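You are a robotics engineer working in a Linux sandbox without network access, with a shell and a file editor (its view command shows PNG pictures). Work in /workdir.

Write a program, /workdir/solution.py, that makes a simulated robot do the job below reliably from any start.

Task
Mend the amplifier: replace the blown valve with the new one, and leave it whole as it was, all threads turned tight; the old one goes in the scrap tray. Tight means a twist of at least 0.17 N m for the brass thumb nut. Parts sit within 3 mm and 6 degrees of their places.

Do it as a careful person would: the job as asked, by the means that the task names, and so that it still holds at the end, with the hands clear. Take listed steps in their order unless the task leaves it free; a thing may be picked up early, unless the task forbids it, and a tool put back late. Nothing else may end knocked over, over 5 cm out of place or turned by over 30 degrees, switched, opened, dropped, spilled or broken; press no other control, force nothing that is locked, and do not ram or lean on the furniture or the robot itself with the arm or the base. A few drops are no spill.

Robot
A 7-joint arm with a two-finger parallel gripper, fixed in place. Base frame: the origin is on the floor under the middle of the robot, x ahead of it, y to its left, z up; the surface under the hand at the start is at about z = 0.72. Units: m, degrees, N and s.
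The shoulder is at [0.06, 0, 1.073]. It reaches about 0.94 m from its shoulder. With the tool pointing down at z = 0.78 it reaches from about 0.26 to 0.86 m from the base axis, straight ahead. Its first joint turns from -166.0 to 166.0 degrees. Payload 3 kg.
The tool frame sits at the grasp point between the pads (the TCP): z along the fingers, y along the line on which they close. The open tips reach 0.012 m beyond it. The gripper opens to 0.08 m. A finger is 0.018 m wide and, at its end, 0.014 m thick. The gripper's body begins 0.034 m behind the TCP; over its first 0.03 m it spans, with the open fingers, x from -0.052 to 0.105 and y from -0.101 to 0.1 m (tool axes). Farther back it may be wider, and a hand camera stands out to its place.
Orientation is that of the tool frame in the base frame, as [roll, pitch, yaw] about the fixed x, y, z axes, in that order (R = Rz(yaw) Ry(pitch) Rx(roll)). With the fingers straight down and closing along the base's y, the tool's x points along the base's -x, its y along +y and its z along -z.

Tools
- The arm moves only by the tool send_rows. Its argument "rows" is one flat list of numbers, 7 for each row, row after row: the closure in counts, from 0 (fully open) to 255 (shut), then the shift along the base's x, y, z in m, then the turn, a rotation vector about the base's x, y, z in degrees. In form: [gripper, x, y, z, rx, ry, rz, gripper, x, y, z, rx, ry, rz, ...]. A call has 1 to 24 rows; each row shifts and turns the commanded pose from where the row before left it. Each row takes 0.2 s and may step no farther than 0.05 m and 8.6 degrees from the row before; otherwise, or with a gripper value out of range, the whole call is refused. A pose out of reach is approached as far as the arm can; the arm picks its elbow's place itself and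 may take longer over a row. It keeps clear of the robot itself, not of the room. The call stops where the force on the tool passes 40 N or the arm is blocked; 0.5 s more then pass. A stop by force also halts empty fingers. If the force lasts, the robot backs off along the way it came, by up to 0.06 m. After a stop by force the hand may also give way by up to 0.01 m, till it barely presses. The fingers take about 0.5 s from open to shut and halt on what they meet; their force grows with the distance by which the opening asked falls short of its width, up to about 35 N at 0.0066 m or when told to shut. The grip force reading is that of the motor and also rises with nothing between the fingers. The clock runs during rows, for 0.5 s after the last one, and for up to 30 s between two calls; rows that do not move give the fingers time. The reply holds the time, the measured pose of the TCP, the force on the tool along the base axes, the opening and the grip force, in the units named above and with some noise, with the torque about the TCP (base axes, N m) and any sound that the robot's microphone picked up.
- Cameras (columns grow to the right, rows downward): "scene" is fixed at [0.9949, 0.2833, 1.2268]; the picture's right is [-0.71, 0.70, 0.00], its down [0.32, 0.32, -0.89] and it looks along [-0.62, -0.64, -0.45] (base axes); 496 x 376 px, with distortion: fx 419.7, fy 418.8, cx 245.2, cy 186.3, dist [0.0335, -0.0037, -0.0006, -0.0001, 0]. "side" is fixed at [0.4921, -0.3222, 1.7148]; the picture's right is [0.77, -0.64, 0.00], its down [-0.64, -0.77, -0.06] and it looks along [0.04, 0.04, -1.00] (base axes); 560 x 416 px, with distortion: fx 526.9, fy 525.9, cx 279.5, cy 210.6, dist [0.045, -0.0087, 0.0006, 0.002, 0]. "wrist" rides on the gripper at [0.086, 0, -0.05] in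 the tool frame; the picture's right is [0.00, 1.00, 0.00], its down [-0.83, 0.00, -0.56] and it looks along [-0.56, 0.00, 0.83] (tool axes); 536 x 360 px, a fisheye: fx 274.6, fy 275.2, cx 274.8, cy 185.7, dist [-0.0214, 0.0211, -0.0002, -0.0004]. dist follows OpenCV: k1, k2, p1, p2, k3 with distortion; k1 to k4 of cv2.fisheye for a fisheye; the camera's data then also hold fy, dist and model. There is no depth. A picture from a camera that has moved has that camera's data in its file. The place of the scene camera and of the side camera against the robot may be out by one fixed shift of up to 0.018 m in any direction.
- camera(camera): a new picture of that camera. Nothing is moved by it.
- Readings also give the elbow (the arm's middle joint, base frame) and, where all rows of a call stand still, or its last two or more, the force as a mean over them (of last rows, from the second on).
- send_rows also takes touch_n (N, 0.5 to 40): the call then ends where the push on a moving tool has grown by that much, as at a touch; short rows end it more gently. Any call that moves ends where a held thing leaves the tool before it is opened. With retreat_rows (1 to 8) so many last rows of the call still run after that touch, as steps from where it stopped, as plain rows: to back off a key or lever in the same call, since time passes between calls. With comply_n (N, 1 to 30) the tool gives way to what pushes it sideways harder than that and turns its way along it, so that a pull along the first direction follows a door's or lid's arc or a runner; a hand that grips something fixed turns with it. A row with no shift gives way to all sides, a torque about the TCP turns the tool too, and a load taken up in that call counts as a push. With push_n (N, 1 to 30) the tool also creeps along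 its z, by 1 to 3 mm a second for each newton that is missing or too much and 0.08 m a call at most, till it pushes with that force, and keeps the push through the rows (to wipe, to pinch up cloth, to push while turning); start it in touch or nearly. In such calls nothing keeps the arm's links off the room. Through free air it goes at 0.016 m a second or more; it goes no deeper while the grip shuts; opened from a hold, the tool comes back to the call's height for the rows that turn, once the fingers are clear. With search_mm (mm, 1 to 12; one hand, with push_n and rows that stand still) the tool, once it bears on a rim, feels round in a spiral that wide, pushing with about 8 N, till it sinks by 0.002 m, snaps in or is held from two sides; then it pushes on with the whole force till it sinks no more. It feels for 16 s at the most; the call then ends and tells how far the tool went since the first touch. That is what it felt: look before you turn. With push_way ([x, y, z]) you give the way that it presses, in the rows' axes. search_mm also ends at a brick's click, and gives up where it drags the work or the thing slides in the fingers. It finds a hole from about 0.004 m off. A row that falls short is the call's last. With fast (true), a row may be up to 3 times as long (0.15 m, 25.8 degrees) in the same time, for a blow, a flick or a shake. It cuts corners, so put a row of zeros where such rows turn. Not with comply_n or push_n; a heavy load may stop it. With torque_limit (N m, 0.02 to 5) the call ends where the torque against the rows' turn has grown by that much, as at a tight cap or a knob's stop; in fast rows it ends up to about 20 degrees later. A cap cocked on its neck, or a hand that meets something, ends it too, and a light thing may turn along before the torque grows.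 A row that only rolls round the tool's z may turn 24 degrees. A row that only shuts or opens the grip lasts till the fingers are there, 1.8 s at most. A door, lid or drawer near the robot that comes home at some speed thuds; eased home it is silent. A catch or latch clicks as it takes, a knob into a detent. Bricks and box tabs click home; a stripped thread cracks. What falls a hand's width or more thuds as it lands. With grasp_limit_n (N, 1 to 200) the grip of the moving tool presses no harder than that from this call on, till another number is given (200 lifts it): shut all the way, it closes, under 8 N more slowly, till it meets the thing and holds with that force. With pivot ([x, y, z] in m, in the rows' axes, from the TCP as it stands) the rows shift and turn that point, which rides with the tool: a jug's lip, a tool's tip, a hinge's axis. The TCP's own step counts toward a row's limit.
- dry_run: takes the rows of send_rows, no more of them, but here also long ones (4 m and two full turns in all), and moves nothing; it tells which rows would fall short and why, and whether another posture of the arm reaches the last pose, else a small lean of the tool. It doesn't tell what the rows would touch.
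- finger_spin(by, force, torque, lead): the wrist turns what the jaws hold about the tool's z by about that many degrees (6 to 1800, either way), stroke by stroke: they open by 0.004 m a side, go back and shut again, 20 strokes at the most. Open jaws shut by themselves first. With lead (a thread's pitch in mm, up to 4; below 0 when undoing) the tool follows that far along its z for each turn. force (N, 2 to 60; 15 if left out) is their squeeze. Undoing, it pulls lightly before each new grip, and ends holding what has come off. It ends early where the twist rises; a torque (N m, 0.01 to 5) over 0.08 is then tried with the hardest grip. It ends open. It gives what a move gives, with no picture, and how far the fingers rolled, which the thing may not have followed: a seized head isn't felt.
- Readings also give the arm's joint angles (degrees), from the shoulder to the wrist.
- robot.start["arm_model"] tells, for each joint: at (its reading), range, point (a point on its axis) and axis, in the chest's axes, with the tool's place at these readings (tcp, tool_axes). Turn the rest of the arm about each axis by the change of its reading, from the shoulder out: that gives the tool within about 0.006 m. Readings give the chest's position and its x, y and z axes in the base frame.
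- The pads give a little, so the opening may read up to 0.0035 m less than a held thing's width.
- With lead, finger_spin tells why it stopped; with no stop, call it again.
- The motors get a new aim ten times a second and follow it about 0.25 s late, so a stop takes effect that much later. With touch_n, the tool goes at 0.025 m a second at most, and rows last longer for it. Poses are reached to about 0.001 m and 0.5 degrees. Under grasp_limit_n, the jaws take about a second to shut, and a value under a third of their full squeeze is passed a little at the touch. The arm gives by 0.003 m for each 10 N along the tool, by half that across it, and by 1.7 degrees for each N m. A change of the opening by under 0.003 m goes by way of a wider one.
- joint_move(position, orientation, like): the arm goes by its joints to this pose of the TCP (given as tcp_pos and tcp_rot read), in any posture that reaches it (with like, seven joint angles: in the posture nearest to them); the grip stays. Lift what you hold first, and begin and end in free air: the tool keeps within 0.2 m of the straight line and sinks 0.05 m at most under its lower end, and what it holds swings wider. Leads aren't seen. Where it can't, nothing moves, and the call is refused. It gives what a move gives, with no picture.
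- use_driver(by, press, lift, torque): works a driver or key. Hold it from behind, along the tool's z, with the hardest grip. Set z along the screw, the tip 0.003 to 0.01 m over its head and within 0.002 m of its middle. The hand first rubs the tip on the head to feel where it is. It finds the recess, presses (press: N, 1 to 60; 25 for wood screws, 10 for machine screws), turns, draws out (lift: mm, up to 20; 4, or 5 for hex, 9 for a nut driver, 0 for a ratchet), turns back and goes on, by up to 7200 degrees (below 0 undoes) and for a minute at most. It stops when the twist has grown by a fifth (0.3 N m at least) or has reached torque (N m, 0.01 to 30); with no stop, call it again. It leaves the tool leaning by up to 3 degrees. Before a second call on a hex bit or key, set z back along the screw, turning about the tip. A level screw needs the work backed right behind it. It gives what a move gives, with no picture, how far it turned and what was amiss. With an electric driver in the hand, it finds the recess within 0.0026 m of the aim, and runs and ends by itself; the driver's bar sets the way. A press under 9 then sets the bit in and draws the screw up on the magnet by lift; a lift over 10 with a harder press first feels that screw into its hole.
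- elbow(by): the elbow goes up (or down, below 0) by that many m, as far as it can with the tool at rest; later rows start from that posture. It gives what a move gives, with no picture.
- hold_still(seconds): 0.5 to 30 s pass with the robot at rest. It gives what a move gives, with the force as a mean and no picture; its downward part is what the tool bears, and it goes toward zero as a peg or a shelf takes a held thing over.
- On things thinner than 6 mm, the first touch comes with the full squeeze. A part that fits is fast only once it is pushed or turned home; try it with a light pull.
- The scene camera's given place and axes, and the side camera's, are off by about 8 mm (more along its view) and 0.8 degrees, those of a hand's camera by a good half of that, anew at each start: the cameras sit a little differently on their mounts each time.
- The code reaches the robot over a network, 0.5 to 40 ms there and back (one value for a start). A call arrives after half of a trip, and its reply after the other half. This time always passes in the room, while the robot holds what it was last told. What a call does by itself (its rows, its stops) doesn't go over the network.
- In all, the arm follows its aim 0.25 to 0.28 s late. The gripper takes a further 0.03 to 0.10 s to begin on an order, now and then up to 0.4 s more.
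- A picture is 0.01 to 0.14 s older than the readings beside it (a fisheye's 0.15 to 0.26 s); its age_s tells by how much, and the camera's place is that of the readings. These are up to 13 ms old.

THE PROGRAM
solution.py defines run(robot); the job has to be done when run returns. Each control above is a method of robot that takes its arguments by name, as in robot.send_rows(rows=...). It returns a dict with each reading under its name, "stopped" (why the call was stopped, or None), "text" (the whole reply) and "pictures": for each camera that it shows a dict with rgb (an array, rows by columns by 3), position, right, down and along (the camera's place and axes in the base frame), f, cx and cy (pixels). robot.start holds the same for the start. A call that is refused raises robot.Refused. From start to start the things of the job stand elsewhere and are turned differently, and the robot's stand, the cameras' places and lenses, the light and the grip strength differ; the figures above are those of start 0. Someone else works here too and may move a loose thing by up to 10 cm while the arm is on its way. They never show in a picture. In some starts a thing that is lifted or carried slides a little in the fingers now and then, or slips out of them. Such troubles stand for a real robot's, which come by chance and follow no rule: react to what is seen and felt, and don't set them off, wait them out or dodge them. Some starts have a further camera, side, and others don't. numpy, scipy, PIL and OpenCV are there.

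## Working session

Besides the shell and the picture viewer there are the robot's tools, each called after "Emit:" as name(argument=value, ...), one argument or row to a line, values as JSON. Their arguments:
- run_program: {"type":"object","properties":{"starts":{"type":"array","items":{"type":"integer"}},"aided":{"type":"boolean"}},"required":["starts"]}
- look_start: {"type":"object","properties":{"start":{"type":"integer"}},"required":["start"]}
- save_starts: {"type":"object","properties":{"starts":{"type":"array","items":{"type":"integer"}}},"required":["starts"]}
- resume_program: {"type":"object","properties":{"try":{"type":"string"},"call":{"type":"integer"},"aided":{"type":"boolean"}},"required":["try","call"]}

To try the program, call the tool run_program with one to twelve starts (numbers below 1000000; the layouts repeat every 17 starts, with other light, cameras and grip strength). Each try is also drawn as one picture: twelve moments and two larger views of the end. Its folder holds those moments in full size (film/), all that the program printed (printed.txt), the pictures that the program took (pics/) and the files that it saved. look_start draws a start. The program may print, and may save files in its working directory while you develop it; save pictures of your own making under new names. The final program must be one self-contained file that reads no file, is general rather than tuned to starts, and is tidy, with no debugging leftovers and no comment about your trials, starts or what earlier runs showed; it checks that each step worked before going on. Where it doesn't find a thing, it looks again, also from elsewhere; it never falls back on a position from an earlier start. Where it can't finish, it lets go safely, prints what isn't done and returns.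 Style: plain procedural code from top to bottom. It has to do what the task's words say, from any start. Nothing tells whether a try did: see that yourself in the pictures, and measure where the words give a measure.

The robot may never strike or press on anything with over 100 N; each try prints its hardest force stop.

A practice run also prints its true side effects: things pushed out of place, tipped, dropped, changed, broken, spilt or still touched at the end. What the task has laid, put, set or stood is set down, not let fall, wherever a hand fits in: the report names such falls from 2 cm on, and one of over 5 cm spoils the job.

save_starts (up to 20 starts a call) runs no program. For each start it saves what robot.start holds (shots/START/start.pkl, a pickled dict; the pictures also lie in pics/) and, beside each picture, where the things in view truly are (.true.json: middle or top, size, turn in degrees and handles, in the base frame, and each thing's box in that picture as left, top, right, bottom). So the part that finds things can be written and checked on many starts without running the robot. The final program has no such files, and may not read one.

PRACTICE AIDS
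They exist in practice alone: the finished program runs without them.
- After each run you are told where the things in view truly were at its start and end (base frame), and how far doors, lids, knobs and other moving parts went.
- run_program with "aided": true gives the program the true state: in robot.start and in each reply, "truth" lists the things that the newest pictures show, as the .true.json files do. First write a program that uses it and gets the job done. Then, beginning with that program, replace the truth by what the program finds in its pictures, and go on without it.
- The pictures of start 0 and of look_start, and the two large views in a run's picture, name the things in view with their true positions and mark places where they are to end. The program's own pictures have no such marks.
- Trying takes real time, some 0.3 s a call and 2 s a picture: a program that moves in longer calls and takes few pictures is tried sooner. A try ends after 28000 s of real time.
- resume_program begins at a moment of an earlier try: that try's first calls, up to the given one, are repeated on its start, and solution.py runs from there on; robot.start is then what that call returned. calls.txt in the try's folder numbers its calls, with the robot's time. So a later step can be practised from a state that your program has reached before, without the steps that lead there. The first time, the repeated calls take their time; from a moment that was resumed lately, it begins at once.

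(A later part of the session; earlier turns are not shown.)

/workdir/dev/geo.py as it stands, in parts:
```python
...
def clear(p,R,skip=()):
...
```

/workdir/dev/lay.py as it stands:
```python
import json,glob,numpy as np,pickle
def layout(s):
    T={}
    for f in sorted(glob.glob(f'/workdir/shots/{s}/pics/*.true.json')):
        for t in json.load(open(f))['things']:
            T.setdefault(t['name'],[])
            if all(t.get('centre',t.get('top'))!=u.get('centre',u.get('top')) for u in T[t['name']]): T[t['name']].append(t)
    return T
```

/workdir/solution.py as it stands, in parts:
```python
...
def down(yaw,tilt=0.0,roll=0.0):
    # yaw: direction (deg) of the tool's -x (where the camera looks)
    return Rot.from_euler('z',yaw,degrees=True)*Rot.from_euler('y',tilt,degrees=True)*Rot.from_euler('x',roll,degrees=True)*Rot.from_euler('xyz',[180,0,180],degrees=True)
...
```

```bash
cd /workdir; grep -H -E "began|ended" runs/*/printed.txt
```

```text
runs/008_start1/printed.txt:began 1797950412.037003
runs/008_start1/printed.txt:ended 1797950437.8421485 25.805145978927612
runs/008_start13/printed.txt:began 1797950410.7622983
runs/008_start13/printed.txt:ended 1797950435.9091103 25.146812438964844
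runs/008_start14/printed.txt:began 1797950451.219857
runs/008_start14/printed.txt:ended 1797950470.6926208 19.472764253616333
runs/008_start15/printed.txt:began 1797950448.6098092
runs/008_start15/printed.txt:ended 1797950467.7721322 19.162323713302612
runs/008_start5/printed.txt:began 1797950413.3461118
runs/008_start5/printed.txt:ended 1797950436.39202 23.045908451080322
runs/008_start7/printed.txt:began 1797950410.7601213
runs/008_start7/printed.txt:ended 1797950434.5731788 23.813058376312256
```

```bash
cd /workdir
mkdir -p src; cat > src/a_head.py <<'EOF'
"""Replace the blown valve of the amplifier and close the amplifier again."""

import cv2
import numpy as np
from scipy import ndimage, optimize
from scipy.spatial.transform import Rotation

SHOULDER = np.array([0.06, 0.0, 1.073])
LENS = np.array([0.086, 0.0, -0.05])
UP = np.array([0.0, 0.0, 1.0])
TABLE = 0.72
DECK = 0.768

state = {}


class Trouble(Exception):
    """A step did not work."""


EOF
cat > src/b_motion.py <<'EOF'
# ---------------------------------------------------------------- moving the arm

def wrap(angle, around=0.0):
    return (angle - around + 180.0) % 360.0 - 180.0 + around


def heading(angle):
    return np.array([np.cos(np.radians(angle)), np.sin(np.radians(angle)), 0.0])


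def direction(vector):
    return np.degrees(np.arctan2(vector[1], vector[0]))


def at_height(point, z):
    return np.array([point[0], point[1], z])


def attitude(yaw, lean=0.0):
    """Fingers down, camera facing along yaw; the hand leans that way by lean."""
    return Rotation.from_euler("ZYX", [yaw, lean, 0.0], degrees=True) * Rotation.from_euler("y", 180.0, degrees=True)


def wrist_yaw(point, yaw):
    """The same yaw, written so that it lies in the range of the last joint."""
    return wrap(yaw, direction(point - SHOULDER) + 45.0)


def wrist_room(point, yaw):
    """Degrees left to the nearer stop of the last joint."""
    return 164.0 - abs(wrap(yaw - direction(point - SHOULDER) - 45.0))


def reach_room(point, yaw, lean):
    """Metres left till the arm is stretched."""
    back = attitude(yaw, lean).apply([0.0, 0.0, -1.0])
    wrist = point + 0.207 * back - SHOULDER
    along = wrist @ back
    return 0.716 - np.hypot(along, np.linalg.norm(wrist - along * back) - 0.088)


def note(reply):
    turn = Rotation.from_euler("xyz", reply["tcp_rot"], degrees=True)
    yaw = direction(turn.apply([0.0, 1.0, 0.0])) - 90.0
    back = turn.apply([0.0, 0.0, -1.0])
    state.update(reply=reply, tcp=np.array(reply["tcp_pos"]), turn=turn, width=reply["gripper_width"])
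    state["yaw"] = wrap(yaw, state.get("yaw", wrist_yaw(state["tcp"], yaw)))
    state["lean"] = np.degrees(np.arctan2(back @ heading(yaw), back[2]))
    return reply


def closure(width):
    return float(np.clip(255.0 * (1.0 - width / 0.08), 0.0, 255.0))


def row(shift=(0.0, 0.0, 0.0), turn=(0.0, 0.0, 0.0), width=None):
    if width is not None:
        state["closure"] = closure(width)
    return [state["closure"], *shift, *turn]


def send(rows, **options):
    """Run the rows; true if they all ran."""
    for first in range(0, len(rows), 24):
        reply = note(state["robot"].send_rows(rows=[float(v) for r in rows[first:first + 24] for v in r], **options))
        if reply["stopped"] or "out of reach" in reply["text"]:
            return False
    return True


def path_rows(poses, step=0.045, swing=8.0):
    """Rows that lead from the present pose through poses given as (point, yaw, lean)."""
    rows = []
    point, yaw, lean, turn = state["tcp"], state["yaw"], state["lean"], state["turn"]
    for goal, goal_yaw, goal_lean in poses:
        count = int(max(1, np.ceil(np.linalg.norm(goal - point) / step),
                        np.ceil(np.hypot(goal_yaw - yaw, goal_lean - lean) / swing)))
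        slip = (turn * attitude(yaw, lean).inv()).as_rotvec()
        for part in np.arange(1, count + 1) / count:
            after = Rotation.from_rotvec(slip * (1 - part)) * attitude(yaw + part * (goal_yaw - yaw), lean + part * (goal_lean - lean))
            change = (after * turn.inv()).as_rotvec(degrees=True)
            rows.append(row((goal - point) / count, change * min(1.0, 8.55 / (np.linalg.norm(change) + 1e-9))))
            turn = after
        point, yaw, lean = goal, goal_yaw, goal_lean
    return rows


def move(point, yaw=None, lean=None, step=0.045, swing=8.0, **options):
    yaw = state["yaw"] if yaw is None else yaw
    lean = state["lean"] if lean is None else lean
    goal_yaw = wrap(yaw, state["yaw"]) if abs(wrap(yaw - state["yaw"])) < 30.0 else wrist_yaw(point, yaw)
    done = send(path_rows([(point, goal_yaw, lean)], step, swing) + [row()], **options)
    state["yaw"] = wrap(state["yaw"], goal_yaw if done else wrist_yaw(state["tcp"], state["yaw"]))
    return done


def settle(point, yaw, lean, within=0.0005):
    """Take out what the last move left of its error."""
    for _ in range(4):
        angle = (attitude(yaw, lean) * state["turn"].inv()).as_rotvec(degrees=True)
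        if np.linalg.norm(point - state["tcp"]) < within and np.linalg.norm(angle) < 0.4:
            return
        gain = 1.0 if np.linalg.norm(point - state["tcp"]) > 0.0015 else 0.7
        send(shift_rows(gain * (point - state["tcp"]), gain * angle) + [row()])


def shift_rows(shift, turn=(0.0, 0.0, 0.0), step=0.045, swing=8.0):
    count = int(max(1, np.ceil(np.linalg.norm(shift) / step), np.ceil(np.linalg.norm(turn) / swing)))
    return [row(np.asarray(shift) / count, np.asarray(turn) / count)] * count


def shift(by, turn=(0.0, 0.0, 0.0), step=0.045, swing=8.0, **options):
    return send(shift_rows(by, turn, step, swing), **options)


def jaws(width, force=None):
    options = {} if force is None else {"grasp_limit_n": force}
    send([row(width=width)], **options)


def force_now():
    """The mean force on the tool at rest."""
    send([row()] * 3)
    return np.array(state["reply"].get("mean force", state["reply"]["contact_force"]))


EOF
cat > dev/dbg.py <<'EOF'
# ---------------------------------------------------------------- dev only
import pickle, time
def log(*a):
    with open('log.txt','a') as f: print(*a,file=f)
def brief(tag,ref=None):
    r=state['reply']; ex=[l for l in r['text'].split('\n') if not l.startswith(('t:','tcp','contact_f','torque','gripper_w','finger_f','joint','elbow','chest','mean f'))]
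    p=np.round((state['tcp']-ref)*1000,1) if ref is not None else state['tcp']
    log(tag,'t',r['t'],'p',p,'y %.1f l %.1f'%(state['yaw'],state['lean']),'F',r.get('mean force',r['contact_force']),'T',r['torque'],'w',r['gripper_width'],r['finger_force'],'q',np.round(r['joint angles']).astype(int),[e[:90] for e in ex] or '')
def snap(name,cam='wrist'):
    r=state['robot'].camera(camera=cam)
    if 'truth' in r: state['truth']=r['truth']
    pic=r['pictures'][cam]
    pickle.dump(dict(pic=pic,p=state['tcp'],R=state['turn'].as_matrix(),width=state['width'],truth=r.get('truth')),open(name+'.pkl','wb'))
    cv2.imwrite(name+'.png',pic['rgb'][:,:,::-1])
    return pic
def things(name,truth=None):
    return [x for x in (truth or state['truth']) if x['name']==name]
def tr(name,tag,cam='wrist'):
    snap(tag,cam); log('    truth',name,[(t['centre'],t['yaw'],t['tilt']) for t in things(name)])
def init(robot,width=0.08):
    state.clear(); state.update(robot=robot,closure=closure(width)); note(robot.start); state['truth']=robot.start.get('truth')
EOF
cat > dev/e8.py <<'EOF'
def nut_plan(N,ayaw,side):
    best=None
    for lean,lo,hi in ((-20,3,46),(37,0,60),(45,0,68),(55,0,74)):
        psi=np.arange(lo,hi+1); out=ayaw+(180+psi if side<0 else -psi); yaws=out+(180 if lean<0 else 0)
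        ok=np.array([reach_room(N,y,lean)>0.006 and wrist_room(N,y)>12 for y in yaws])
        lab,n=ndimage.label(ok)
        for i in range(1,n+1):
            y=yaws[lab==i]; score=np.ptp(y)-(0 if lean<0 else 0.6*lean)
            if best is None or score>best[0]: best=(score,lean,y.min(),y.max())
    return best[1:]
def run(robot):
    init(robot); t0=time.time()
    nuts=[np.array(t['centre']) for t in things('brass thumb nut')]
    cage=things('valve cage')[0]; ayaw=cage['yaw']; c=at_height((nuts[0]+nuts[1]+cage['centre'])/3,0)
    A=lambda x,y,z: c+x*heading(ayaw)+y*heading(ayaw+90)+z*UP
    for side in (-1,1):
        N=A(side*.106,0,.787); lean,y0,y1=nut_plan(N,ayaw,side); log('plan',side,lean,y0,y1)
        ym=(y0+y1)/2; back=attitude(ym,lean).apply([0,0,-1]); span=y1-y0
        row(width=0.036)
        move(at_height(N+0.13*back,0.92),ym,lean); brief('above')
        move(N+0.025*back,ym,lean); settle(N+0.025*back,ym,lean)
        move(N,ym,lean,touch_n=4); move(N,y0,lean); settle(N,y0,lean); brief('at',N)
        if side<0:
            jaws(0); 
            for i in range(8): shift((0,0,0),(0,0,2)); brief('loosen',N)
            tr('brass thumb nut','lo')
            for i in range(14):
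                shift((0,0,0),(0,0,-2)); brief('tighten',N)
                if state['reply']['torque'][2]>0.36: break
            tr('brass thumb nut','ti')
            jaws(0.032); move(N,y0,lean); settle(N,y0,lean)
        turned=0; n=int(np.ceil(span/12)); m=int(np.ceil(span/17))
        while turned<2800:
            rise=span/360*0.001
            pull=0.0012 if turned>1900 else 0
            ok=send([row(width=0)]+[row((0,0,(rise+pull)/n),(0,0,span/n))]*n+[row()]*(3 if pull else 1),fast=True); turned+=span
            brief('turn %d'%turned,N)
            if pull and state['reply']['mean force'][2]>-2:
                shift((0,0,0.003)); F=force_now(); brief('pull',N)
                if F[2]>-3: break
                shift((0,0,-0.003))
            send([row(width=0.031)]+[row((0,0,-pull/m),(0,0,-span/m))]*m+[row()],fast=True)
        shift((0,0,0.016),step=0.005); brief('lifted',N); tr('brass thumb nut','lift%d'%side)
        move(state['tcp']+0.1*back+0.03*UP)
        toward=-heading(direction(c-SHOULDER))
        spot=A(0,-0.2,0)+0.04*side*heading(ayaw)+0.03*toward; yw=direction(spot-SHOULDER)+(0 if lean<0 else 180)
        move(at_height(spot,0.90),yw,lean); move(at_height(spot,0.755),yw,lean); tr('brass thumb nut','carry%d'%side)
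        shift((0,0,-0.03),touch_n=2); brief('down'); jaws(0.045); shift((0,0,0.08)); tr('brass thumb nut','set%d'%side)
        move(at_height(spot,0.92),direction(spot-SHOULDER),0)
    log('real',time.time()-t0)
EOF
cat src/a_head.py src/b_motion.py dev/dbg.py dev/e8.py > solution.py; python3 -c "
import solution as s, numpy as np
from scipy.spatial.transform import Rotation as R
print(s.attitude(10,20).as_euler('xyz',degrees=True)); import sys; sys.path.insert(0,'dev'); from geo import down; print(down(10,20).as_euler('xyz',degrees=True))
from lay import *
for k in range(17):
    c=layout(k)['valve cage'][0]; a=c['yaw']
    print(k,[tuple(int(v) for v in s.nut_plan(s.at_height(np.array(c['centre'])+sd*.106*s.heading(a),.787),a,sd)) for sd in (-1,1)],end='; ')
"
```

```text
[-180.  -20. -170.]
[-180.  -20. -170.]
0 [(-20, 287, 330), (-20, 58, 101)]; 1 [(-20, 365, 408), (-20, 136, 179)]; 2 [(45, 93, 161), (-20, 47, 90)]; 3 [(-20, 307, 348), (-20, 76, 119)]; 4 [(-20, 290, 320), (-20, 48, 91)]; 5 [(-20, 248, 291), (-20, 19, 62)]; 6 [(-20, 317, 360), (-20, 88, 131)]; 7 [(-20, 257, 300), (-20, 28, 71)]; 8 [(45, 46, 114), (-20, 0, 43)]; 9 [(-20, 263, 306), (-20, 34, 77)]; 10 [(45, 111, 179), (-20, 65, 108)]; 11 [(37, 87, 135), (-20, 29, 72)]; 12 [(-20, 366, 409), (-20, 137, 180)]; 13 [(-20, 304, 347), (-20, 75, 118)]; 14 [(-20, 365, 408), (-20, 136, 179)]; 15 [(45, 141, 159), (-20, 45, 88)]; 16 [(-20, 340, 383), (-20, 111, 154)]; 
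```

Emit:
run_program(
  starts=[0,15,11,1],
  aided=true,
)

```text
start 0: the program ran to its end; ended at 482 s after 299 calls; force stops 0; side effects: none; picture: runs/009_start0/film.png
truly, at the start (base frame, m): practice amplifier middle [0.621, -0.231, 0.775], turned -76.0 degrees; valve cage middle [0.592, -0.238, 0.812], turned -76.0 degrees; tall output valve middle [0.593, -0.242, 0.807], turned -76.0 degrees; tall output valve middle [0.602, -0.281, 0.807], turned -76.0 degrees; new valve middle [0.684, -0.026, 0.748], turned -18.0 degrees; valve shield middle [0.581, -0.195, 0.799], turned -76.0 degrees; brass thumb nut middle [0.566, -0.135, 0.777], turned -76.0 degrees; brass thumb nut middle [0.617, -0.341, 0.777], turned -76.0 degrees; blown valve middle [0.581, -0.195, 0.797], turned -76.0 degrees; scrap tray top [0.587, -0.484, 0.724], turned 3.0 degrees
truly, at the end (base frame, m): practice amplifier middle [0.62, -0.231, 0.775], turned -76.0 degrees; valve cage middle [0.591, -0.239, 0.812], turned -76.0 degrees; tall output valve middle [0.592, -0.242, 0.807], turned -76.0 degrees; tall output valve middle [0.602, -0.281, 0.807], turned -76.0 degrees; new valve middle [0.684, -0.026, 0.748], turned -18.0 degrees; valve shield middle [0.58, -0.196, 0.799], turned -76.0 degrees; brass thumb nut middle [0.359, -0.237, 0.727], turned -46.0 degrees; brass thumb nut middle [0.381, -0.313, 0.727], turned 165.0 degrees; blown valve middle [0.58, -0.196, 0.797], turned -76.0 degrees; scrap tray top [0.587, -0.484, 0.724], turned 3.0 degrees; scrap tray middle [0.587, -0.484, 0.734], turned 3.0 degrees; spare valve holder middle [0.594, -0.016, 0.733], turned -74.0 degrees

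start 15: the program ran to its end; ended at 720 s after 466 calls; force stops 0; side effects: none; picture: runs/009_start15/film.png
truly, at the start (base frame, m): practice amplifier middle [0.743, 0.371, 0.775], turned -89.0 degrees; valve cage middle [0.713, 0.371, 0.812], turned -89.0 degrees; tall output valve middle [0.713, 0.367, 0.807], turned -89.0 degrees; tall output valve middle [0.713, 0.327, 0.807], turned -89.0 degrees; new valve middle [0.585, 0.434, 0.731], turned -136.0 degrees; valve shield middle [0.712, 0.415, 0.799], turned -89.0 degrees; brass thumb nut middle [0.711, 0.477, 0.777], turned -89.0 degrees; brass thumb nut middle [0.714, 0.265, 0.777], turned -89.0 degrees; blown valve middle [0.712, 0.415, 0.797], turned -89.0 degrees; scrap tray top [0.89, 0.138, 0.724], turned -43.0 degrees
truly, at the end (base frame, m): practice amplifier middle [0.741, 0.371, 0.775], turned -88.0 degrees; valve cage middle [0.711, 0.37, 0.812], turned -88.0 degrees; tall output valve middle [0.711, 0.366, 0.807], turned -88.0 degrees; tall output valve middle [0.712, 0.326, 0.807], turned -88.0 degrees; new valve middle [0.585, 0.434, 0.731], turned -136.0 degrees; valve shield middle [0.71, 0.414, 0.799], turned -88.0 degrees; brass thumb nut middle [0.487, 0.392, 0.727], turned -9.0 degrees; brass thumb nut middle [0.486, 0.312, 0.727], turned -133.0 degrees; blown valve middle [0.71, 0.414, 0.797], turned -88.0 degrees; scrap tray top [0.89, 0.138, 0.724], turned -43.0 degrees; spare valve holder middle [0.521, 0.491, 0.733], turned -46.0 degrees

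start 11: the program ran to its end; ended at 482 s after 283 calls; force stops 2, the hardest at 40 N; side effects: none; picture: runs/009_start11/film.png
truly, at the start (base frame, m): practice amplifier middle [0.546, 0.374, 0.775], turned -105.0 degrees; valve cage middle [0.517, 0.382, 0.812], turned -105.0 degrees; tall output valve middle [0.516, 0.378, 0.807], turned -105.0 degrees; tall output valve middle [0.505, 0.339, 0.807], turned -105.0 degrees; new valve middle [0.375, 0.462, 0.748], turned -67.0 degrees; valve shield middle [0.528, 0.424, 0.799], turned -105.0 degrees; brass thumb nut middle [0.545, 0.484, 0.777], turned -105.0 degrees; brass thumb nut middle [0.489, 0.28, 0.777], turned -105.0 degrees; scrap tray top [0.823, 0.276, 0.724], turned -104.0 degrees
truly, at the end (base frame, m): practice amplifier middle [0.544, 0.373, 0.775], turned -105.0 degrees; valve cage middle [0.514, 0.381, 0.812], turned -105.0 degrees; tall output valve middle [0.514, 0.377, 0.807], turned -105.0 degrees; tall output valve middle [0.504, 0.338, 0.807], turned -105.0 degrees; new valve middle [0.375, 0.462, 0.748], turned -67.0 degrees; valve shield middle [0.526, 0.423, 0.799], turned -105.0 degrees; brass thumb nut middle [0.311, 0.454, 0.727], turned 33.0 degrees; brass thumb nut middle [0.291, 0.376, 0.727], turned -84.0 degrees; scrap tray top [0.823, 0.276, 0.724], turned -104.0 degrees; spare valve holder middle [0.467, 0.581, 0.733], turned -61.0 degrees

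start 1: the program ran to its end; ended at 437 s after 267 calls; force stops 0; side effects: none; picture: runs/009_start1/film.png
truly, at the start (base frame, m): practice amplifier middle [0.491, 0.389, 0.775], turned 2.0 degrees; valve cage middle [0.492, 0.359, 0.812], turned 2.0 degrees; tall output valve middle [0.496, 0.359, 0.807], turned 2.0 degrees; tall output valve middle [0.536, 0.36, 0.807], turned 2.0 degrees; new valve middle [0.721, 0.44, 0.748], turned 66.0 degrees; valve shield middle [0.448, 0.357, 0.799], turned 2.0 degrees; brass thumb nut middle [0.387, 0.355, 0.777], turned 2.0 degrees; brass thumb nut middle [0.598, 0.362, 0.777], turned 2.0 degrees; blown valve middle [0.448, 0.357, 0.797], turned 2.0 degrees; scrap tray top [0.766, 0.297, 0.724], turned -30.0 degrees
truly, at the end (base frame, m): practice amplifier middle [0.49, 0.388, 0.775], turned 2.0 degrees; valve cage middle [0.492, 0.358, 0.812], turned 2.0 degrees; tall output valve middle [0.496, 0.358, 0.807], turned 2.0 degrees; tall output valve middle [0.535, 0.36, 0.807], turned 2.0 degrees; new valve middle [0.721, 0.44, 0.748], turned 66.0 degrees; valve shield middle [0.448, 0.356, 0.799], turned 2.0 degrees; brass thumb nut middle [0.434, 0.139, 0.727], turned -24.0 degrees; brass thumb nut middle [0.597, 0.362, 0.777], turned 2.0 degrees; blown valve middle [0.448, 0.356, 0.797], turned 2.0 degrees; scrap tray top [0.766, 0.297, 0.724], turned -30.0 degrees; scrap tray middle [0.766, 0.297, 0.734], turned -30.0 degrees
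```

```bash
cd /workdir; sed -n '2,24p' runs/009_start0/log.txt | cut -c1-110; echo; for s in 0 1 11 15; do echo == $s; grep -E "plan|^at|pull|stopped|reach|real|down|lifted" runs/009_start$s/log.txt | cut -c1-230 | head -12; done
```

```text
above t 2.2 p [ 0.538  -0.1007  0.9206] y -51.4 l -19.9 F [-0.1, 0.5, 0.0] T [0.03, -0.03, 0.05] w 0.0363 0.1 
at t 14.3 p [-0.  -0.3  0.4] y -73.2 l -20.1 F [0.1, -0.1, 0.4] T [-0.02, 0.02, -0.01] w 0.0363 0.0 q [-22  27
loosen t 16.0 p [ 0.2 -0.1  0.5] y -71.5 l -20.1 F [0.7, 1.1, -0.4] T [-0.05, 0.02, -0.02] w 0.023 35.0 q [-22
loosen t 16.8 p [ 0.2 -0.1  0.5] y -69.3 l -20.1 F [0.2, -0.3, -0.3] T [0.02, 0.05, 0.01] w 0.023 34.5 q [-22 
loosen t 17.6 p [ 0.2 -0.1  0.5] y -67.3 l -20.1 F [0.3, 0.0, 0.2] T [-0.04, 0.07, -0.03] w 0.023 35.3 q [-22 
loosen t 18.3 p [ 0.2 -0.1  0.5] y -65.3 l -20.1 F [0.6, 0.4, -0.5] T [0.0, -0.05, 0.01] w 0.023 34.7 q [-22  
loosen t 19.1 p [ 0.2 -0.1  0.5] y -63.2 l -20.1 F [0.6, 0.2, 0.5] T [0.03, -0.03, -0.02] w 0.023 35.1 q [-22 
loosen t 19.8 p [ 0.2 -0.1  0.5] y -61.4 l -20.1 F [0.5, 1.4, 0.1] T [0.02, -0.04, 0.0] w 0.023 35.1 q [-22  2
loosen t 20.6 p [ 0.2 -0.1  0.5] y -59.1 l -20.1 F [0.6, -0.7, -0.3] T [-0.01, 0.04, -0.02] w 0.023 34.6 q [-2
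loosen t 21.3 p [ 0.2 -0.1  0.5] y -57.3 l -20.1 F [0.1, 1.1, 1.3] T [0.1, -0.02, 0.02] w 0.023 35.0 q [-23  2
    truth brass thumb nut [([0.566, -0.135, 0.777], -60.0, 0), ([0.617, -0.341, 0.777], -76.0, 0)]
tighten t 22.1 p [ 0.2 -0.1  0.5] y -59.2 l -20.1 F [0.2, 0.6, 0.0] T [-0.09, 0.06, -0.01] w 0.023 35.5 q [-22
tighten t 22.9 p [ 0.2 -0.1  0.5] y -61.2 l -20.1 F [2.1, 1.0, 0.3] T [0.11, -0.01, -0.05] w 0.023 34.5 q [-22
tighten t 23.6 p [ 0.2 -0.1  0.5] y -63.3 l -20.1 F [-0.9, 0.3, 1.1] T [-0.02, 0.08, -0.01] w 0.023 34.5 q [-2
tighten t 24.4 p [ 0.2 -0.1  0.5] y -65.0 l -20.1 F [-0.4, 0.5, -1.3] T [0.02, 0.0, -0.02] w 0.023 34.9 q [-22
tighten t 25.2 p [ 0.2 -0.1  0.5] y -67.2 l -20.1 F [-0.5, -0.2, 3.2] T [0.02, -0.08, 0.02] w 0.023 34.9 q [-2
tighten t 25.9 p [ 0.2 -0.1  0.5] y -69.0 l -20.0 F [1.2, 0.9, -0.6] T [0.01, 0.01, 0.01] w 0.023 34.4 q [-21 
tighten t 26.7 p [ 0.2 -0.1  0.5] y -71.2 l -20.0 F [-1.2, -0.6, 0.1] T [0.1, -0.04, 0.07] w 0.023 34.9 q [-21
tighten t 27.4 p [ 0.2 -0.2  0.5] y -73.2 l -20.0 F [0.9, 1.3, -0.3] T [0.01, 0.04, 0.01] w 0.023 34.9 q [-21 
tighten t 28.2 p [ 0.2 -0.1  0.5] y -75.2 l -20.0 F [3.0, -1.3, 0.9] T [-0.02, -0.04, 0.06] w 0.023 34.4 q [-2
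tighten t 28.9 p [ 0.2 -0.1  0.4] y -77.0 l -20.1 F [2.4, -2.4, 0.4] T [0.05, -0.04, 0.08] w 0.023 34.9 q [-20
tighten t 29.9 p [ 0.2 -0.1  0.5] y -78.7 l -20.3 F [1.4, -2.5, -0.4] T [-0.2, -0.21, 0.28] w 0.023 35.6 q [-2
tighten t 30.7 p [0.2 0.1 0.5] y -79.0 l -20.9 F [-1.9, 0.4, 1.0] T [-0.5, 0.4, 0.98] w 0.023 34.8 q [-19  27 

== 0
plan -1 -20 287.0 330.0
at t 14.3 p [-0.  -0.3  0.4] y -73.2 l -20.1 F [0.1, -0.1, 0.4] T [-0.02, 0.02, -0.01] w 0.0363 0.0 q [-22  27   5 131 -62  22 114] 
pull t 217.1 p [-0.1  0.  -0.3] y -29.6 l -19.7 F [-1.96, 2.07, -10.16] T [0.06, -0.04, 0.01] w 0.0238 35.1 q [-22  28  -1 132 -79   2  85] 
pull t 228.9 p [-0.5 -0.1 -0.2] y -29.6 l -19.7 F [-2.71, 1.73, -11.41] T [-0.04, -0.03, 0.0] w 0.0242 34.9 q [-22  28  -2 132 -78   1  85] 
pull t 235.9 p [-0.1 -0.4  3.9] y -29.6 l -20.2 F [-0.22, -0.07, -0.26] T [-0.02, 0.0, 0.0] w 0.0231 35.3 q [-21  28  -3 132 -79   1  85] 
lifted t 237.2 p [-0.4 -0.4 19.9] y -29.6 l -20.2 F [-0.5, 0.3, -0.3] T [0.0, 0.0, 0.01] w 0.0231 35.3 q [-24  25   0 134 -73   3  78] 
down t 243.4 p [ 0.3613 -0.235   0.7399] y -38.1 l -19.9 F [0.0, -0.1, -0.1] T [0.04, -0.01, -0.05] w 0.0231 34.7 q [-39  32   1 161   1 -33  -1] ['out of reach, approached as far as the arm can: row 1 (row 1: joint 6 at its end (
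plan 1 -20 58.0 101.0
at t 259.9 p [ 0.3 -0.2  0.1] y 57.9 l -19.8 F [-0.5, -0.1, -0.3] T [0.01, -0.01, -0.01] w 0.0361 0.0 q [ -41   43    7  100   23   41 -112] 
pull t 431.3 p [-0.  -0.9  0. ] y 101.5 l -19.8 F [1.43, -4.07, -7.86] T [-0.04, -0.08, -0.05] w 0.0231 35.3 q [ -49   50   18   88    0   59 -137] 
pull t 438.0 p [-0.1 -0.5 -0.4] y 101.3 l -20.2 F [3.1, -3.11, -7.91] T [-0.01, 0.08, 0.0] w 0.0238 35.0 q [ -49   50   17   87    1   59 -138] 
pull t 445.6 p [-0.1 -0.6 -0.2] y 101.5 l -19.9 F [1.95, -4.7, -9.11] T [0.03, -0.03, 0.03] w 0.024 35.6 q [ -49   50   18   87    0   59 -137] 
== 1
plan -1 -20 365.0 408.0
at t 15.1 p [ 0.3 -0.5  0.5] y 5.3 l -20.4 F [0.3, 0.1, 0.0] T [-0.01, -0.01, -0.01] w 0.036 0.0 q [  4  30  39 138 -91  28 117] 
pull t 229.2 p [ 0.1 -1.1  4.5] y 48.2 l -19.8 F [0.22, 0.07, -0.31] T [0.0, 0.01, 0.03] w 0.024 33.7 q [  11   28   24  136 -101    5   83] 
lifted t 230.5 p [-0.1 -0.2 21.6] y 48.2 l -19.8 F [-0.9, 0.7, -0.4] T [0.01, 0.0, -0.01] w 0.024 33.4 q [ 11  25  24 138 -93   4  76] 
down t 238.8 p [0.4358 0.1381 0.7348] y 20.2 l -20.1 F [-1.6, -0.5, 3.8] T [-0.07, 0.03, -0.02] w 0.024 33.6 q [-143  -35  160  157  -20  -33   21] ['out of reach, approached as far as the arm can: row 1 (row 1: joint 3, 6 at its 
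plan 1 -20 136.0 179.0
above t 245.0 p [0.492  0.1957 0.8767] y 58.2 l -13.7 F [-0.8, -0.4, -0.1] T [-0.01, 0.03, -0.03] w 0.0359 0.0 q [-149  -24  164  117 -151  -32  115] ['out of reach, approached as far as the arm can: row 6 (row 6: joint 3, 6 at it
at t 253.2 p [-101.1 -155.8   81.5] y 63.9 l -14.5 F [-1.3, 0.0, 0.7] T [0.0, -0.02, -0.01] w 0.0359 0.0 q [-150  -27  165  115 -148  -33  106] ['out of reach, approached as far as the arm can: row 1 (row 1: joint 3, 6 at its end 
turn 43 t 254.3 p [-101.  -155.9   81.5] y 64.9 l -14.9 F [-0.9, 0.6, 0.3] T [-0.02, 0.02, 0.0] w 0.0 25.7 q [-150  -26  165  115 -147  -32  104] ['out of reach, approached as far as the arm can: row 2 (row 2: joint 3, 6 at its en
turn 86 t 257.7 p [-104.1 -156.8   79.3] y 68.9 l -15.4 F [-0.4, -0.4, -0.1] T [0.02, 0.02, 0.0] w 0.0 25.0 q [-150  -26  164  116 -144  -33   97] ['out of reach, approached as far as the arm can: row 5 (row 5: joint 3, 6 at its e
pull t 426.1 p [-106.4 -158.7   81.5] y 71.3 l -15.9 F [0.0, -0.14, -0.04] T [0.01, -0.01, 0.03] w 0.0001 25.5 q [-150  -26  163  117 -142  -33   92] 
lifted t 427.6 p [-106.5 -158.9   82.3] y 71.3 l -15.9 F [-0.4, -0.7, 0.6] T [0.02, 0.04, -0.02] w 0.0001 25.3 q [-150  -26  163  117 -142  -33   92] ['out of reach, approached as far as the arm can: row 1 (row 1: joint 3, 6 at it
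== 11
plan -1 37 87.0 135.0
at t 10.1 p [-0.1  0.1 -0.3] y 86.9 l 36.7 F [-0.3, -0.4, -0.3] T [-0.03, 0.0, 0.03] w 0.0357 0.0 q [ 46  72  12  44 -31  96 -29] 
pull t 190.1 p [-0.1  0.1  0.1] y 135.5 l 37.0 F [1.47, 3.35, -6.26] T [0.02, 0.04, 0.0] w 0.0241 39.2 q [ 62  51 -11  87 -35  54 -57] 
pull t 196.7 p [ 0.3 -0.4 -0.3] y 135.0 l 37.0 F [-2.49, -0.41, -8.51] T [0.06, -0.02, 0.01] w 0.0235 39.0 q [ 61  51 -11  87 -36  54 -57] 
pull t 203.8 p [-0.3  0.2  0.5] y 135.1 l 37.1 F [0.55, 3.73, -5.02] T [0.01, -0.09, 0.02] w 0.0237 38.8 q [ 61  51 -10  87 -36  54 -56] 
pull t 211.0 p [-0.1  0.   0.3] y 135.3 l 37.1 F [1.24, 3.99, -10.87] T [-0.01, -0.05, -0.01] w 0.0241 38.3 q [ 62  51 -12  87 -35  54 -57] 
pull t 219.2 p [-0.3  0.1  0.1] y 135.2 l 37.1 F [-1.45, 2.81, -5.65] T [0.02, -0.02, -0.08] w 0.0234 38.9 q [ 61  51 -11  87 -36  54 -57] 
pull t 227.4 p [0.4 0.2 4.3] y 134.9 l 37.3 F [-0.13, 0.03, -0.46] T [0.0, 0.03, 0.0] w 0.0235 39.1 q [ 62  51 -12  87 -34  54 -58] 
lifted t 228.7 p [ 0.3  0.1 19.9] y 134.9 l 37.2 F [0.1, -0.5, -0.9] T [-0.07, 0.02, -0.01] w 0.0235 39.0 q [ 62  49 -12  88 -34  55 -58] 
down t 236.7 p [0.3108 0.4537 0.7352] y 241.0 l 37.2 F [-0.8, -0.3, -0.1] T [0.0, 0.03, -0.04] w 0.0235 39.0 q [  26   40   28  126 -160   20  -40] ['stops so far: 1, the hardest at 40 N', 'stopped in row 1: the force on the tool 
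plan 1 -20 29.0 72.0
at t 252.2 p [-0.3  0.1  0.3] y 29.2 l -20.1 F [0.0, -0.5, 1.1] T [0.01, 0.04, 0.03] w 0.0358 0.1 q [ 34  29  10 137  63 -10 -52] ['stops so far: 1, the hardest at 40 N']
== 15
plan -1 45 141.0 159.0
at t 16.8 p [0.9 0.1 0.3] y 141.1 l 45.0 F [-0.5, 0.6, 0.5] T [0.01, 0.01, -0.02] w 0.0368 0.1 q [ 50  76 -12  45 -38  62 -75] 
pull t 387.9 p [0.2 0.  0.8] y 159.3 l 44.9 F [4.73, 4.45, -4.9] T [0.06, -0.01, 0.0] w 0.0233 42.9 q [ 69  74 -43  69  -6  31 -96] 
pull t 394.5 p [0.1 0.3 1. ] y 159.3 l 45.3 F [4.67, 5.48, -4.55] T [0.01, -0.06, -0.01] w 0.024 42.7 q [ 68  74 -42  69  -8  32 -95] 
pull t 402.3 p [-0.2  0.3  0.7] y 159.1 l 45.1 F [-0.8, 2.92, -7.02] T [0.03, -0.03, 0.01] w 0.0232 43.0 q [ 69  74 -43  69  -6  32 -96] 
pull t 412.9 p [-0.   0.4  0.7] y 159.0 l 45.1 F [2.55, 5.22, -7.12] T [0.04, -0.1, 0.0] w 0.0231 43.1 q [ 69  74 -43  69  -5  32 -96] 
pull t 419.8 p [-0.4  0.6  1.4] y 159.2 l 45.0 F [3.13, 5.0, -4.35] T [0.04, -0.06, -0.01] w 0.0239 42.7 q [ 69  74 -44  70  -4  31 -97] 
pull t 425.9 p [0.6 0.2 0.8] y 159.2 l 45.2 F [5.34, 5.17, -5.43] T [0.01, -0.11, -0.06] w 0.0229 43.2 q [ 69  74 -43  69  -6  32 -96] 
pull t 434.0 p [0.1 0.6 0.4] y 159.2 l 45.0 F [3.75, 5.4, -6.33] T [0.02, -0.05, 0.0] w 0.024 43.1 q [ 68  74 -42  69  -8  32 -95] 
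pull t 440.6 p [0.1 0.6 0.7] y 158.9 l 45.0 F [-1.79, 1.5, -11.52] T [-0.04, -0.1, 0.03] w 0.0232 43.5 q [ 68  73 -41  69  -9  32 -94] 
pull t 448.7 p [-0.1  0.7  0.4] y 158.9 l 45.1 F [-0.76, 2.96, -7.37] T [0.01, -0.08, -0.03] w 0.0239 43.1 q [ 67  73 -40  69 -10  32 -94] 
pull t 459.1 p [-0.1  0.3  1.7] y 159.4 l 45.1 F [4.12, 5.54, -5.67] T [0.03, -0.03, -0.05] w 0.0239 42.6 q [ 67  73 -41  70 -10  32 -94] 
```

```bash
cd /workdir; grep -B2 -m1 "stops so far" runs/009_start11/log.txt | cut -c1-330; grep -m1 -B1 "stops so far: 2" runs/009_start11/log.txt | cut -c1-330
cat > dev/e9.py <<'EOF'
def run(robot):
    init(robot); t0=time.time()
    nuts=[np.array(t['centre']) for t in things('brass thumb nut')]
    cage=things('valve cage')[0]; ayaw=cage['yaw']; c=at_height((nuts[0]+nuts[1]+cage['centre'])/3,0)
    A=lambda x,y,z: c+x*heading(ayaw)+y*heading(ayaw+90)+z*UP
    side=1; N=A(side*.106,0,.7865); lean=-20; ym=ayaw+180-25
    back=attitude(ym,lean).apply([0,0,-1])
    row(width=0.036)
    move(at_height(N+0.13*back,0.92),ym,lean)
    move(N+0.025*back,ym,lean); settle(N+0.025*back,ym,lean)
    move(N,ym,lean,touch_n=4); settle(N,ym,lean); brief('at',N)
    jaws(0); shift((0,0,0),(0,0,8)); jaws(0.036); settle(N,ym,lean); tr('brass thumb nut','r0')
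    X=heading(ym); Y=heading(ym+90)
    def rack(w,b,a,cycles,sense,ny,nx):
        jaws(w)
        rows=[row(sense*a*X)]+[row(-b*Y)]
        for k in range(cycles):
            rows+=[row(-2*sense*a*X/nx)]*nx+[row(2*b*Y/ny)]*ny+[row(2*sense*a*X/nx)]*nx+([row(-2*b*Y/ny)]*ny if k<cycles-1 else [])
        rows+=[row(b*Y),row(-sense*a*X)]
        t=state['reply']['t']; r0=time.time(); send(rows); brief('rack %s dt %.1f real %.1f'%((w,b,a,cycles,sense,ny,nx),state['reply']['t']-t,time.time()-r0),N); tr('brass thumb nut','r')
    rack(0.027,0.003,0.007,2,1,1,2)
    rack(0.027,0.004,0.007,2,1,1,2)
    rack(0.027,0.003,0.007,2,1,1,1)
    rack(0.027,0.004,0.007,2,1,1,1)
    rack(0.027,0.003,0.007,2,1,2,3)
    rack(0.027,0.0025,0.007,2,1,1,2)
    rack(0.025,0.002,0.007,2,1,1,2)
    rack(0.027,0.003,0.009,2,1,1,2)
    rack(0.027,0.003,0.007,2,-1,1,2)
    rack(0.027,0.003,0.007,20,1,1,2)
    rack(0.027,0.003,0.007,3,1,1,2)
    jaws(0); shift((0,0,0.003)); force_now(); brief('pull',N); tr('brass thumb nut','r')
EOF
cat src/a_head.py src/b_motion.py dev/dbg.py dev/e9.py > solution.py
```

```text
    truth brass thumb nut [([0.545, 0.484, 0.803], -73.0, 0), ([0.489, 0.28, 0.777], -105.0, 0)]
    truth brass thumb nut [([0.311, 0.454, 0.751], 33.0, 0), ([0.489, 0.28, 0.777], -105.0, 0)]
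down t 236.7 p [0.3108 0.4537 0.7352] y 241.0 l 37.2 F [-0.8, -0.3, -0.1] T [0.0, 0.03, -0.04] w 0.0235 39.0 q [  26   40   28  126 -160   20  -40] ['stops so far: 1, the hardest at 40 N', 'stopped in row 1: the force on the tool passed its limit at 40 N (the readings are from af']
    truth brass thumb nut [([0.311, 0.454, 0.727], 33.0, 0), ([0.29, 0.376, 0.75], -83.0, 0)]
down t 479.0 p [0.2912 0.3775 0.7347] y 58.4 l -19.8 F [0.3, -0.5, 0.5] T [0.03, 0.01, 0.0] w 0.0232 39.3 q [  -7   49   49  139 -121   28   86] ['stops so far: 2, the hardest at 40 N', 'stopped in row 1: the force on the tool passed its limit at 40 N (the readings are from af']
```

Emit:
run_program(
  starts=[0],
  aided=true,
)

```text
start 0: the program ran to its end; ended at 96 s after 58 calls; force stops 0; side effects: va nut is still touched; picture: runs/010_start0/film.png
truly, at the start (base frame, m): practice amplifier middle [0.621, -0.231, 0.775], turned -76.0 degrees; valve cage middle [0.592, -0.238, 0.812], turned -76.0 degrees; tall output valve middle [0.593, -0.242, 0.807], turned -76.0 degrees; tall output valve middle [0.602, -0.281, 0.807], turned -76.0 degrees; new valve middle [0.684, -0.026, 0.748], turned -18.0 degrees; valve shield middle [0.581, -0.195, 0.799], turned -76.0 degrees; brass thumb nut middle [0.566, -0.135, 0.777], turned -76.0 degrees; brass thumb nut middle [0.617, -0.341, 0.777], turned -76.0 degrees; blown valve middle [0.581, -0.195, 0.797], turned -76.0 degrees; scrap tray top [0.587, -0.484, 0.724], turned 3.0 degrees
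truly, at the end (base frame, m): practice amplifier middle [0.59, -0.223, 0.775], turned -92.0 degrees; valve cage middle [0.56, -0.222, 0.812], turned -92.0 degrees; tall output valve middle [0.56, -0.226, 0.807], turned -92.0 degrees; tall output valve middle [0.559, -0.266, 0.807], turned -92.0 degrees; new valve middle [0.684, -0.026, 0.748], turned -18.0 degrees; valve shield middle [0.561, -0.178, 0.799], turned -92.0 degrees; brass thumb nut middle [0.563, -0.116, 0.777], turned -92.0 degrees; brass thumb nut middle [0.557, -0.328, 0.779], turned -137.0 degrees; blown valve middle [0.561, -0.178, 0.797], turned -92.0 degrees; scrap tray top [0.587, -0.484, 0.724], turned 3.0 degrees; scrap tray middle [0.587, -0.484, 0.734], turned 3.0 degrees; spare valve holder middle [0.594, -0.016, 0.733], turned -74.0 degrees; boom microphone middle [0.83, -0.47, 1.007], turned 90.0 degrees; pedal leaflet middle [0.954, -0.32, 0.853], turned -90.0 degrees
```

```bash
cd /workdir; cut -c1-125 $(ls -d runs/* | tail -1)/log.txt | sed 's/truth brass thumb nut//'
```

```text
at t 11.0 p [-0.1 -0.2 -0.4] y 79.0 l -20.0 F [-0.9, -0.5, 1.1] T [0.03, -0.01, 0.0] w 0.0363 0.1 q [ -27   46  -10   93   32
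     [([0.566, -0.135, 0.777], -76.0, 0), ([0.617, -0.341, 0.777], -68.0, 0)]
rack (0.027, 0.003, 0.007, 2, 1, 1, 2) dt 3.5 real 7.5 t 21.8 p [-2.1  2.2  0.8] y 78.9 l -20.2 F [8.5, -0.7, -1.3] T [0.11, 
     [([0.566, -0.135, 0.777], -76.0, 0), ([0.617, -0.341, 0.777], 7.0, 0)]
rack (0.027, 0.004, 0.007, 2, 1, 1, 2) dt 3.6 real 8.7 t 26.2 p [-7.9  3.2  2.3] y 78.9 l -20.3 F [14.8, 0.7, 1.8] T [0.22, 0
     [([0.566, -0.133, 0.777], -78.0, 0), ([0.611, -0.34, 0.777], 42.0, 0)]
rack (0.027, 0.003, 0.007, 2, 1, 1, 1) dt 2.8 real 8.4 t 29.8 p [-14.8   4.3   2. ] y 78.9 l -20.3 F [9.8, -1.8, 1.8] T [0.17
     [([0.565, -0.131, 0.777], -79.0, 0), ([0.605, -0.339, 0.777], 43.0, 0)]
rack (0.027, 0.004, 0.007, 2, 1, 1, 1) dt 2.8 real 8.1 t 33.4 p [-21.8   4.8   2.8] y 78.9 l -20.1 F [12.0, -1.7, 0.2] T [0.0
     [([0.565, -0.128, 0.777], -81.0, 0), ([0.598, -0.338, 0.777], 43.0, 0)]
rack (0.027, 0.003, 0.007, 2, 1, 2, 3) dt 5.0 real 12.3 t 39.1 p [-28.6   7.1   2.3] y 78.9 l -20.3 F [10.4, -0.7, 2.0] T [0.
     [([0.564, -0.126, 0.777], -83.0, 0), ([0.59, -0.337, 0.777], 42.0, 0)]
rack (0.027, 0.0025, 0.007, 2, 1, 1, 2) dt 3.6 real 8.7 t 43.5 p [-33.5   7.7   2.1] y 78.9 l -20.2 F [9.8, -3.7, 1.8] T [0.1
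     [([0.564, -0.125, 0.777], -84.0, 0), ([0.586, -0.336, 0.777], 43.0, 0)]
rack (0.025, 0.002, 0.007, 2, 1, 1, 2) dt 3.6 real 10.5 t 48.4 p [-38.2   9.3   1.6] y 78.9 l -20.1 F [9.1, 0.6, 1.9] T [0.05
     [([0.564, -0.123, 0.777], -86.0, 0), ([0.58, -0.334, 0.777], 43.0, 0)]
rack (0.027, 0.003, 0.009, 2, 1, 1, 2) dt 3.6 real 8.9 t 54.2 p [-43.5   9.5   2.1] y 79.0 l -19.9 F [9.2, -2.0, 1.9] T [-0.0
     [([0.564, -0.121, 0.777], -87.0, 0), ([0.576, -0.333, 0.777], 44.0, 0)]
rack (0.027, 0.003, 0.007, 2, -1, 1, 2) dt 3.6 real 8.4 t 58.6 p [-49.2   7.9   2. ] y 78.5 l -19.6 F [11.2, -7.0, 0.1] T [-0
     [([0.564, -0.12, 0.777], -88.0, 0), ([0.571, -0.331, 0.777], 9.0, 0)]
rack (0.027, 0.003, 0.007, 20, 1, 1, 2) dt 27.9 real 67.5 t 87.3 p [-54.1  13.    2.3] y 79.0 l -19.9 F [10.7, 2.7, 1.7] T [-
     [([0.564, -0.118, 0.777], -90.0, 0), ([0.565, -0.33, 0.779], -174.0, 0)]
rack (0.027, 0.003, 0.007, 3, 1, 1, 2) dt 4.8 real 11.2 t 92.9 p [-59.8  15.    2.4] y 79.1 l -19.9 F [11.6, 2.9, 1.8] T [0.0
     [([0.563, -0.116, 0.777], -91.0, 0), ([0.56, -0.328, 0.779], -138.0, 0)]
pull t 95.8 p [-60.3  14.8   2.4] y 79.0 l -20.0 F [12.57, 1.31, -3.76] T [0.08, -0.11, 0.04] w 0.0233 34.9 q [ -28   38   -9
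     [([0.563, -0.116, 0.777], -92.0, 0), ([0.557, -0.328, 0.779], -137.0, 0)]
```

```bash
cd /workdir
sed -i 's/rows+=\[row(b\*Y),row(-sense\*a\*X)\]/rows+=[row(-b*Y),row(-sense*a*X)]/; s/        jaws(w)$/        jaws(w); settle(N,ym,lean)/; s/rack(0.027,0.003,0.007,20,1,1,2)/rack(0.027,0.003,0.007,6,1,1,2)/' dev/e9.py; cat src/a_head.py src/b_motion.py dev/dbg.py dev/e9.py > solution.py
```

```text
(no output)
```

Emit:
run_program(
  starts=[0],
  aided=true,
)

```text
start 0: the program ran to its end; ended at 89 s after 68 calls; force stops 0; side effects: va nut is still touched; picture: runs/011_start0/film.png
truly, at the start (base frame, m): practice amplifier middle [0.621, -0.231, 0.775], turned -76.0 degrees; valve cage middle [0.592, -0.238, 0.812], turned -76.0 degrees; tall output valve middle [0.593, -0.242, 0.807], turned -76.0 degrees; tall output valve middle [0.602, -0.281, 0.807], turned -76.0 degrees; new valve middle [0.684, -0.026, 0.748], turned -18.0 degrees; valve shield middle [0.581, -0.195, 0.799], turned -76.0 degrees; brass thumb nut middle [0.566, -0.135, 0.777], turned -76.0 degrees; brass thumb nut middle [0.617, -0.341, 0.777], turned -76.0 degrees; blown valve middle [0.581, -0.195, 0.797], turned -76.0 degrees; scrap tray top [0.587, -0.484, 0.724], turned 3.0 degrees
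truly, at the end (base frame, m): practice amplifier middle [0.621, -0.231, 0.775], turned -76.0 degrees; valve cage middle [0.592, -0.238, 0.812], turned -76.0 degrees; tall output valve middle [0.593, -0.242, 0.807], turned -76.0 degrees; tall output valve middle [0.602, -0.281, 0.807], turned -76.0 degrees; new valve middle [0.684, -0.026, 0.748], turned -18.0 degrees; valve shield middle [0.581, -0.195, 0.799], turned -76.0 degrees; brass thumb nut middle [0.566, -0.135, 0.777], turned -76.0 degrees; brass thumb nut middle [0.617, -0.341, 0.78], turned -65.0 degrees; blown valve middle [0.581, -0.195, 0.797], turned -76.0 degrees; scrap tray top [0.587, -0.484, 0.724], turned 3.0 degrees; scrap tray middle [0.587, -0.484, 0.734], turned 3.0 degrees; pedal leaflet middle [0.954, -0.32, 0.853], turned -90.0 degrees; spare valve holder middle [0.594, -0.016, 0.733], turned -74.0 degrees; boom microphone middle [0.83, -0.47, 1.007], turned 90.0 degrees
```

```bash
cd /workdir; cut -c1-115 $(ls -d runs/* | tail -1)/log.txt | sed 's/truth brass thumb nut.*), (/ /'
```

```text
at t 11.8 p [0.2 0.7 0.2] y 78.9 l -20.0 F [0.1, 0.4, 0.3] T [0.0, 0.0, -0.03] w 0.0363 0.0 q [ -27   46  -10   93 
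     [0.617, -0.341, 0.777], -68.0, 0)]
rack (0.027, 0.003, 0.007, 2, 1, 1, 2) dt 3.6 real 6.0 t 22.9 p [ 0.3 -0.   0. ] y 78.9 l -20.1 F [0.8, -0.4, -0.2]
     [0.617, -0.341, 0.777], 25.0, 0)]
rack (0.027, 0.004, 0.007, 2, 1, 1, 2) dt 3.6 real 6.8 t 27.3 p [-0.9  0.6  0.8] y 79.0 l -20.1 F [-0.2, 0.4, 0.4] 
     [0.617, -0.341, 0.778], 120.0, 0)]
rack (0.027, 0.003, 0.007, 2, 1, 1, 1) dt 2.8 real 5.1 t 32.8 p [ 0.1 -0.  -0.5] y 79.1 l -20.2 F [0.7, 0.2, 0.2] T
     [0.617, -0.341, 0.778], -156.0, 0)]
rack (0.027, 0.004, 0.007, 2, 1, 1, 1) dt 2.7 real 6.3 t 36.3 p [ 0.5  0.1 -0.3] y 79.1 l -20.2 F [-0.6, 1.6, 1.0] 
     [0.617, -0.341, 0.778], -47.0, 0)]
rack (0.027, 0.003, 0.007, 2, 1, 2, 3) dt 5.0 real 9.8 t 45.0 p [ 0.2  1.3 -0.6] y 79.1 l -19.8 F [1.3, -0.7, 1.0] 
     [0.617, -0.341, 0.778], 43.0, 0)]
rack (0.027, 0.0025, 0.007, 2, 1, 1, 2) dt 3.6 real 6.7 t 52.2 p [-0.6 -0.   0. ] y 79.0 l -19.8 F [-0.2, -0.9, -0.
     [0.617, -0.341, 0.778], 113.0, 0)]
rack (0.025, 0.002, 0.007, 2, 1, 1, 2) dt 3.5 real 8.8 t 60.9 p [0.1 0.2 0.2] y 79.0 l -20.3 F [0.7, -0.3, -0.6] T 
     [0.617, -0.341, 0.779], -170.0, 0)]
rack (0.027, 0.003, 0.009, 2, 1, 1, 2) dt 3.6 real 6.5 t 65.8 p [ 0.3 -0.  -0.5] y 79.0 l -20.4 F [-0.4, -0.2, -0.3
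     [0.617, -0.341, 0.779], -46.0, 0)]
rack (0.027, 0.003, 0.007, 2, -1, 1, 2) dt 3.6 real 5.7 t 70.2 p [-0.6  0.1 -0.4] y 79.0 l -20.2 F [0.3, -0.5, -0.3
     [0.617, -0.341, 0.779], -118.0, 0)]
rack (0.027, 0.003, 0.007, 6, 1, 1, 2) dt 8.9 real 15.4 t 79.9 p [-0.1  0.2 -0.6] y 79.0 l -20.4 F [-1.1, -0.7, 0.5
     [0.617, -0.341, 0.78], 161.0, 0)]
rack (0.027, 0.003, 0.007, 3, 1, 1, 2) dt 4.7 real 6.2 t 86.4 p [-0.   0.4 -0.7] y 79.0 l -19.9 F [0.3, -0.6, 0.0] 
     [0.617, -0.341, 0.78], -65.0, 0)]
pull t 89.3 p [-0.   0.2 -0.3] y 78.9 l -19.9 F [-2.68, 0.53, -7.59] T [0.02, 0.02, 0.0] w 0.0233 35.0 q [ -27   46
     [0.617, -0.341, 0.78], -65.0, 0)]
```

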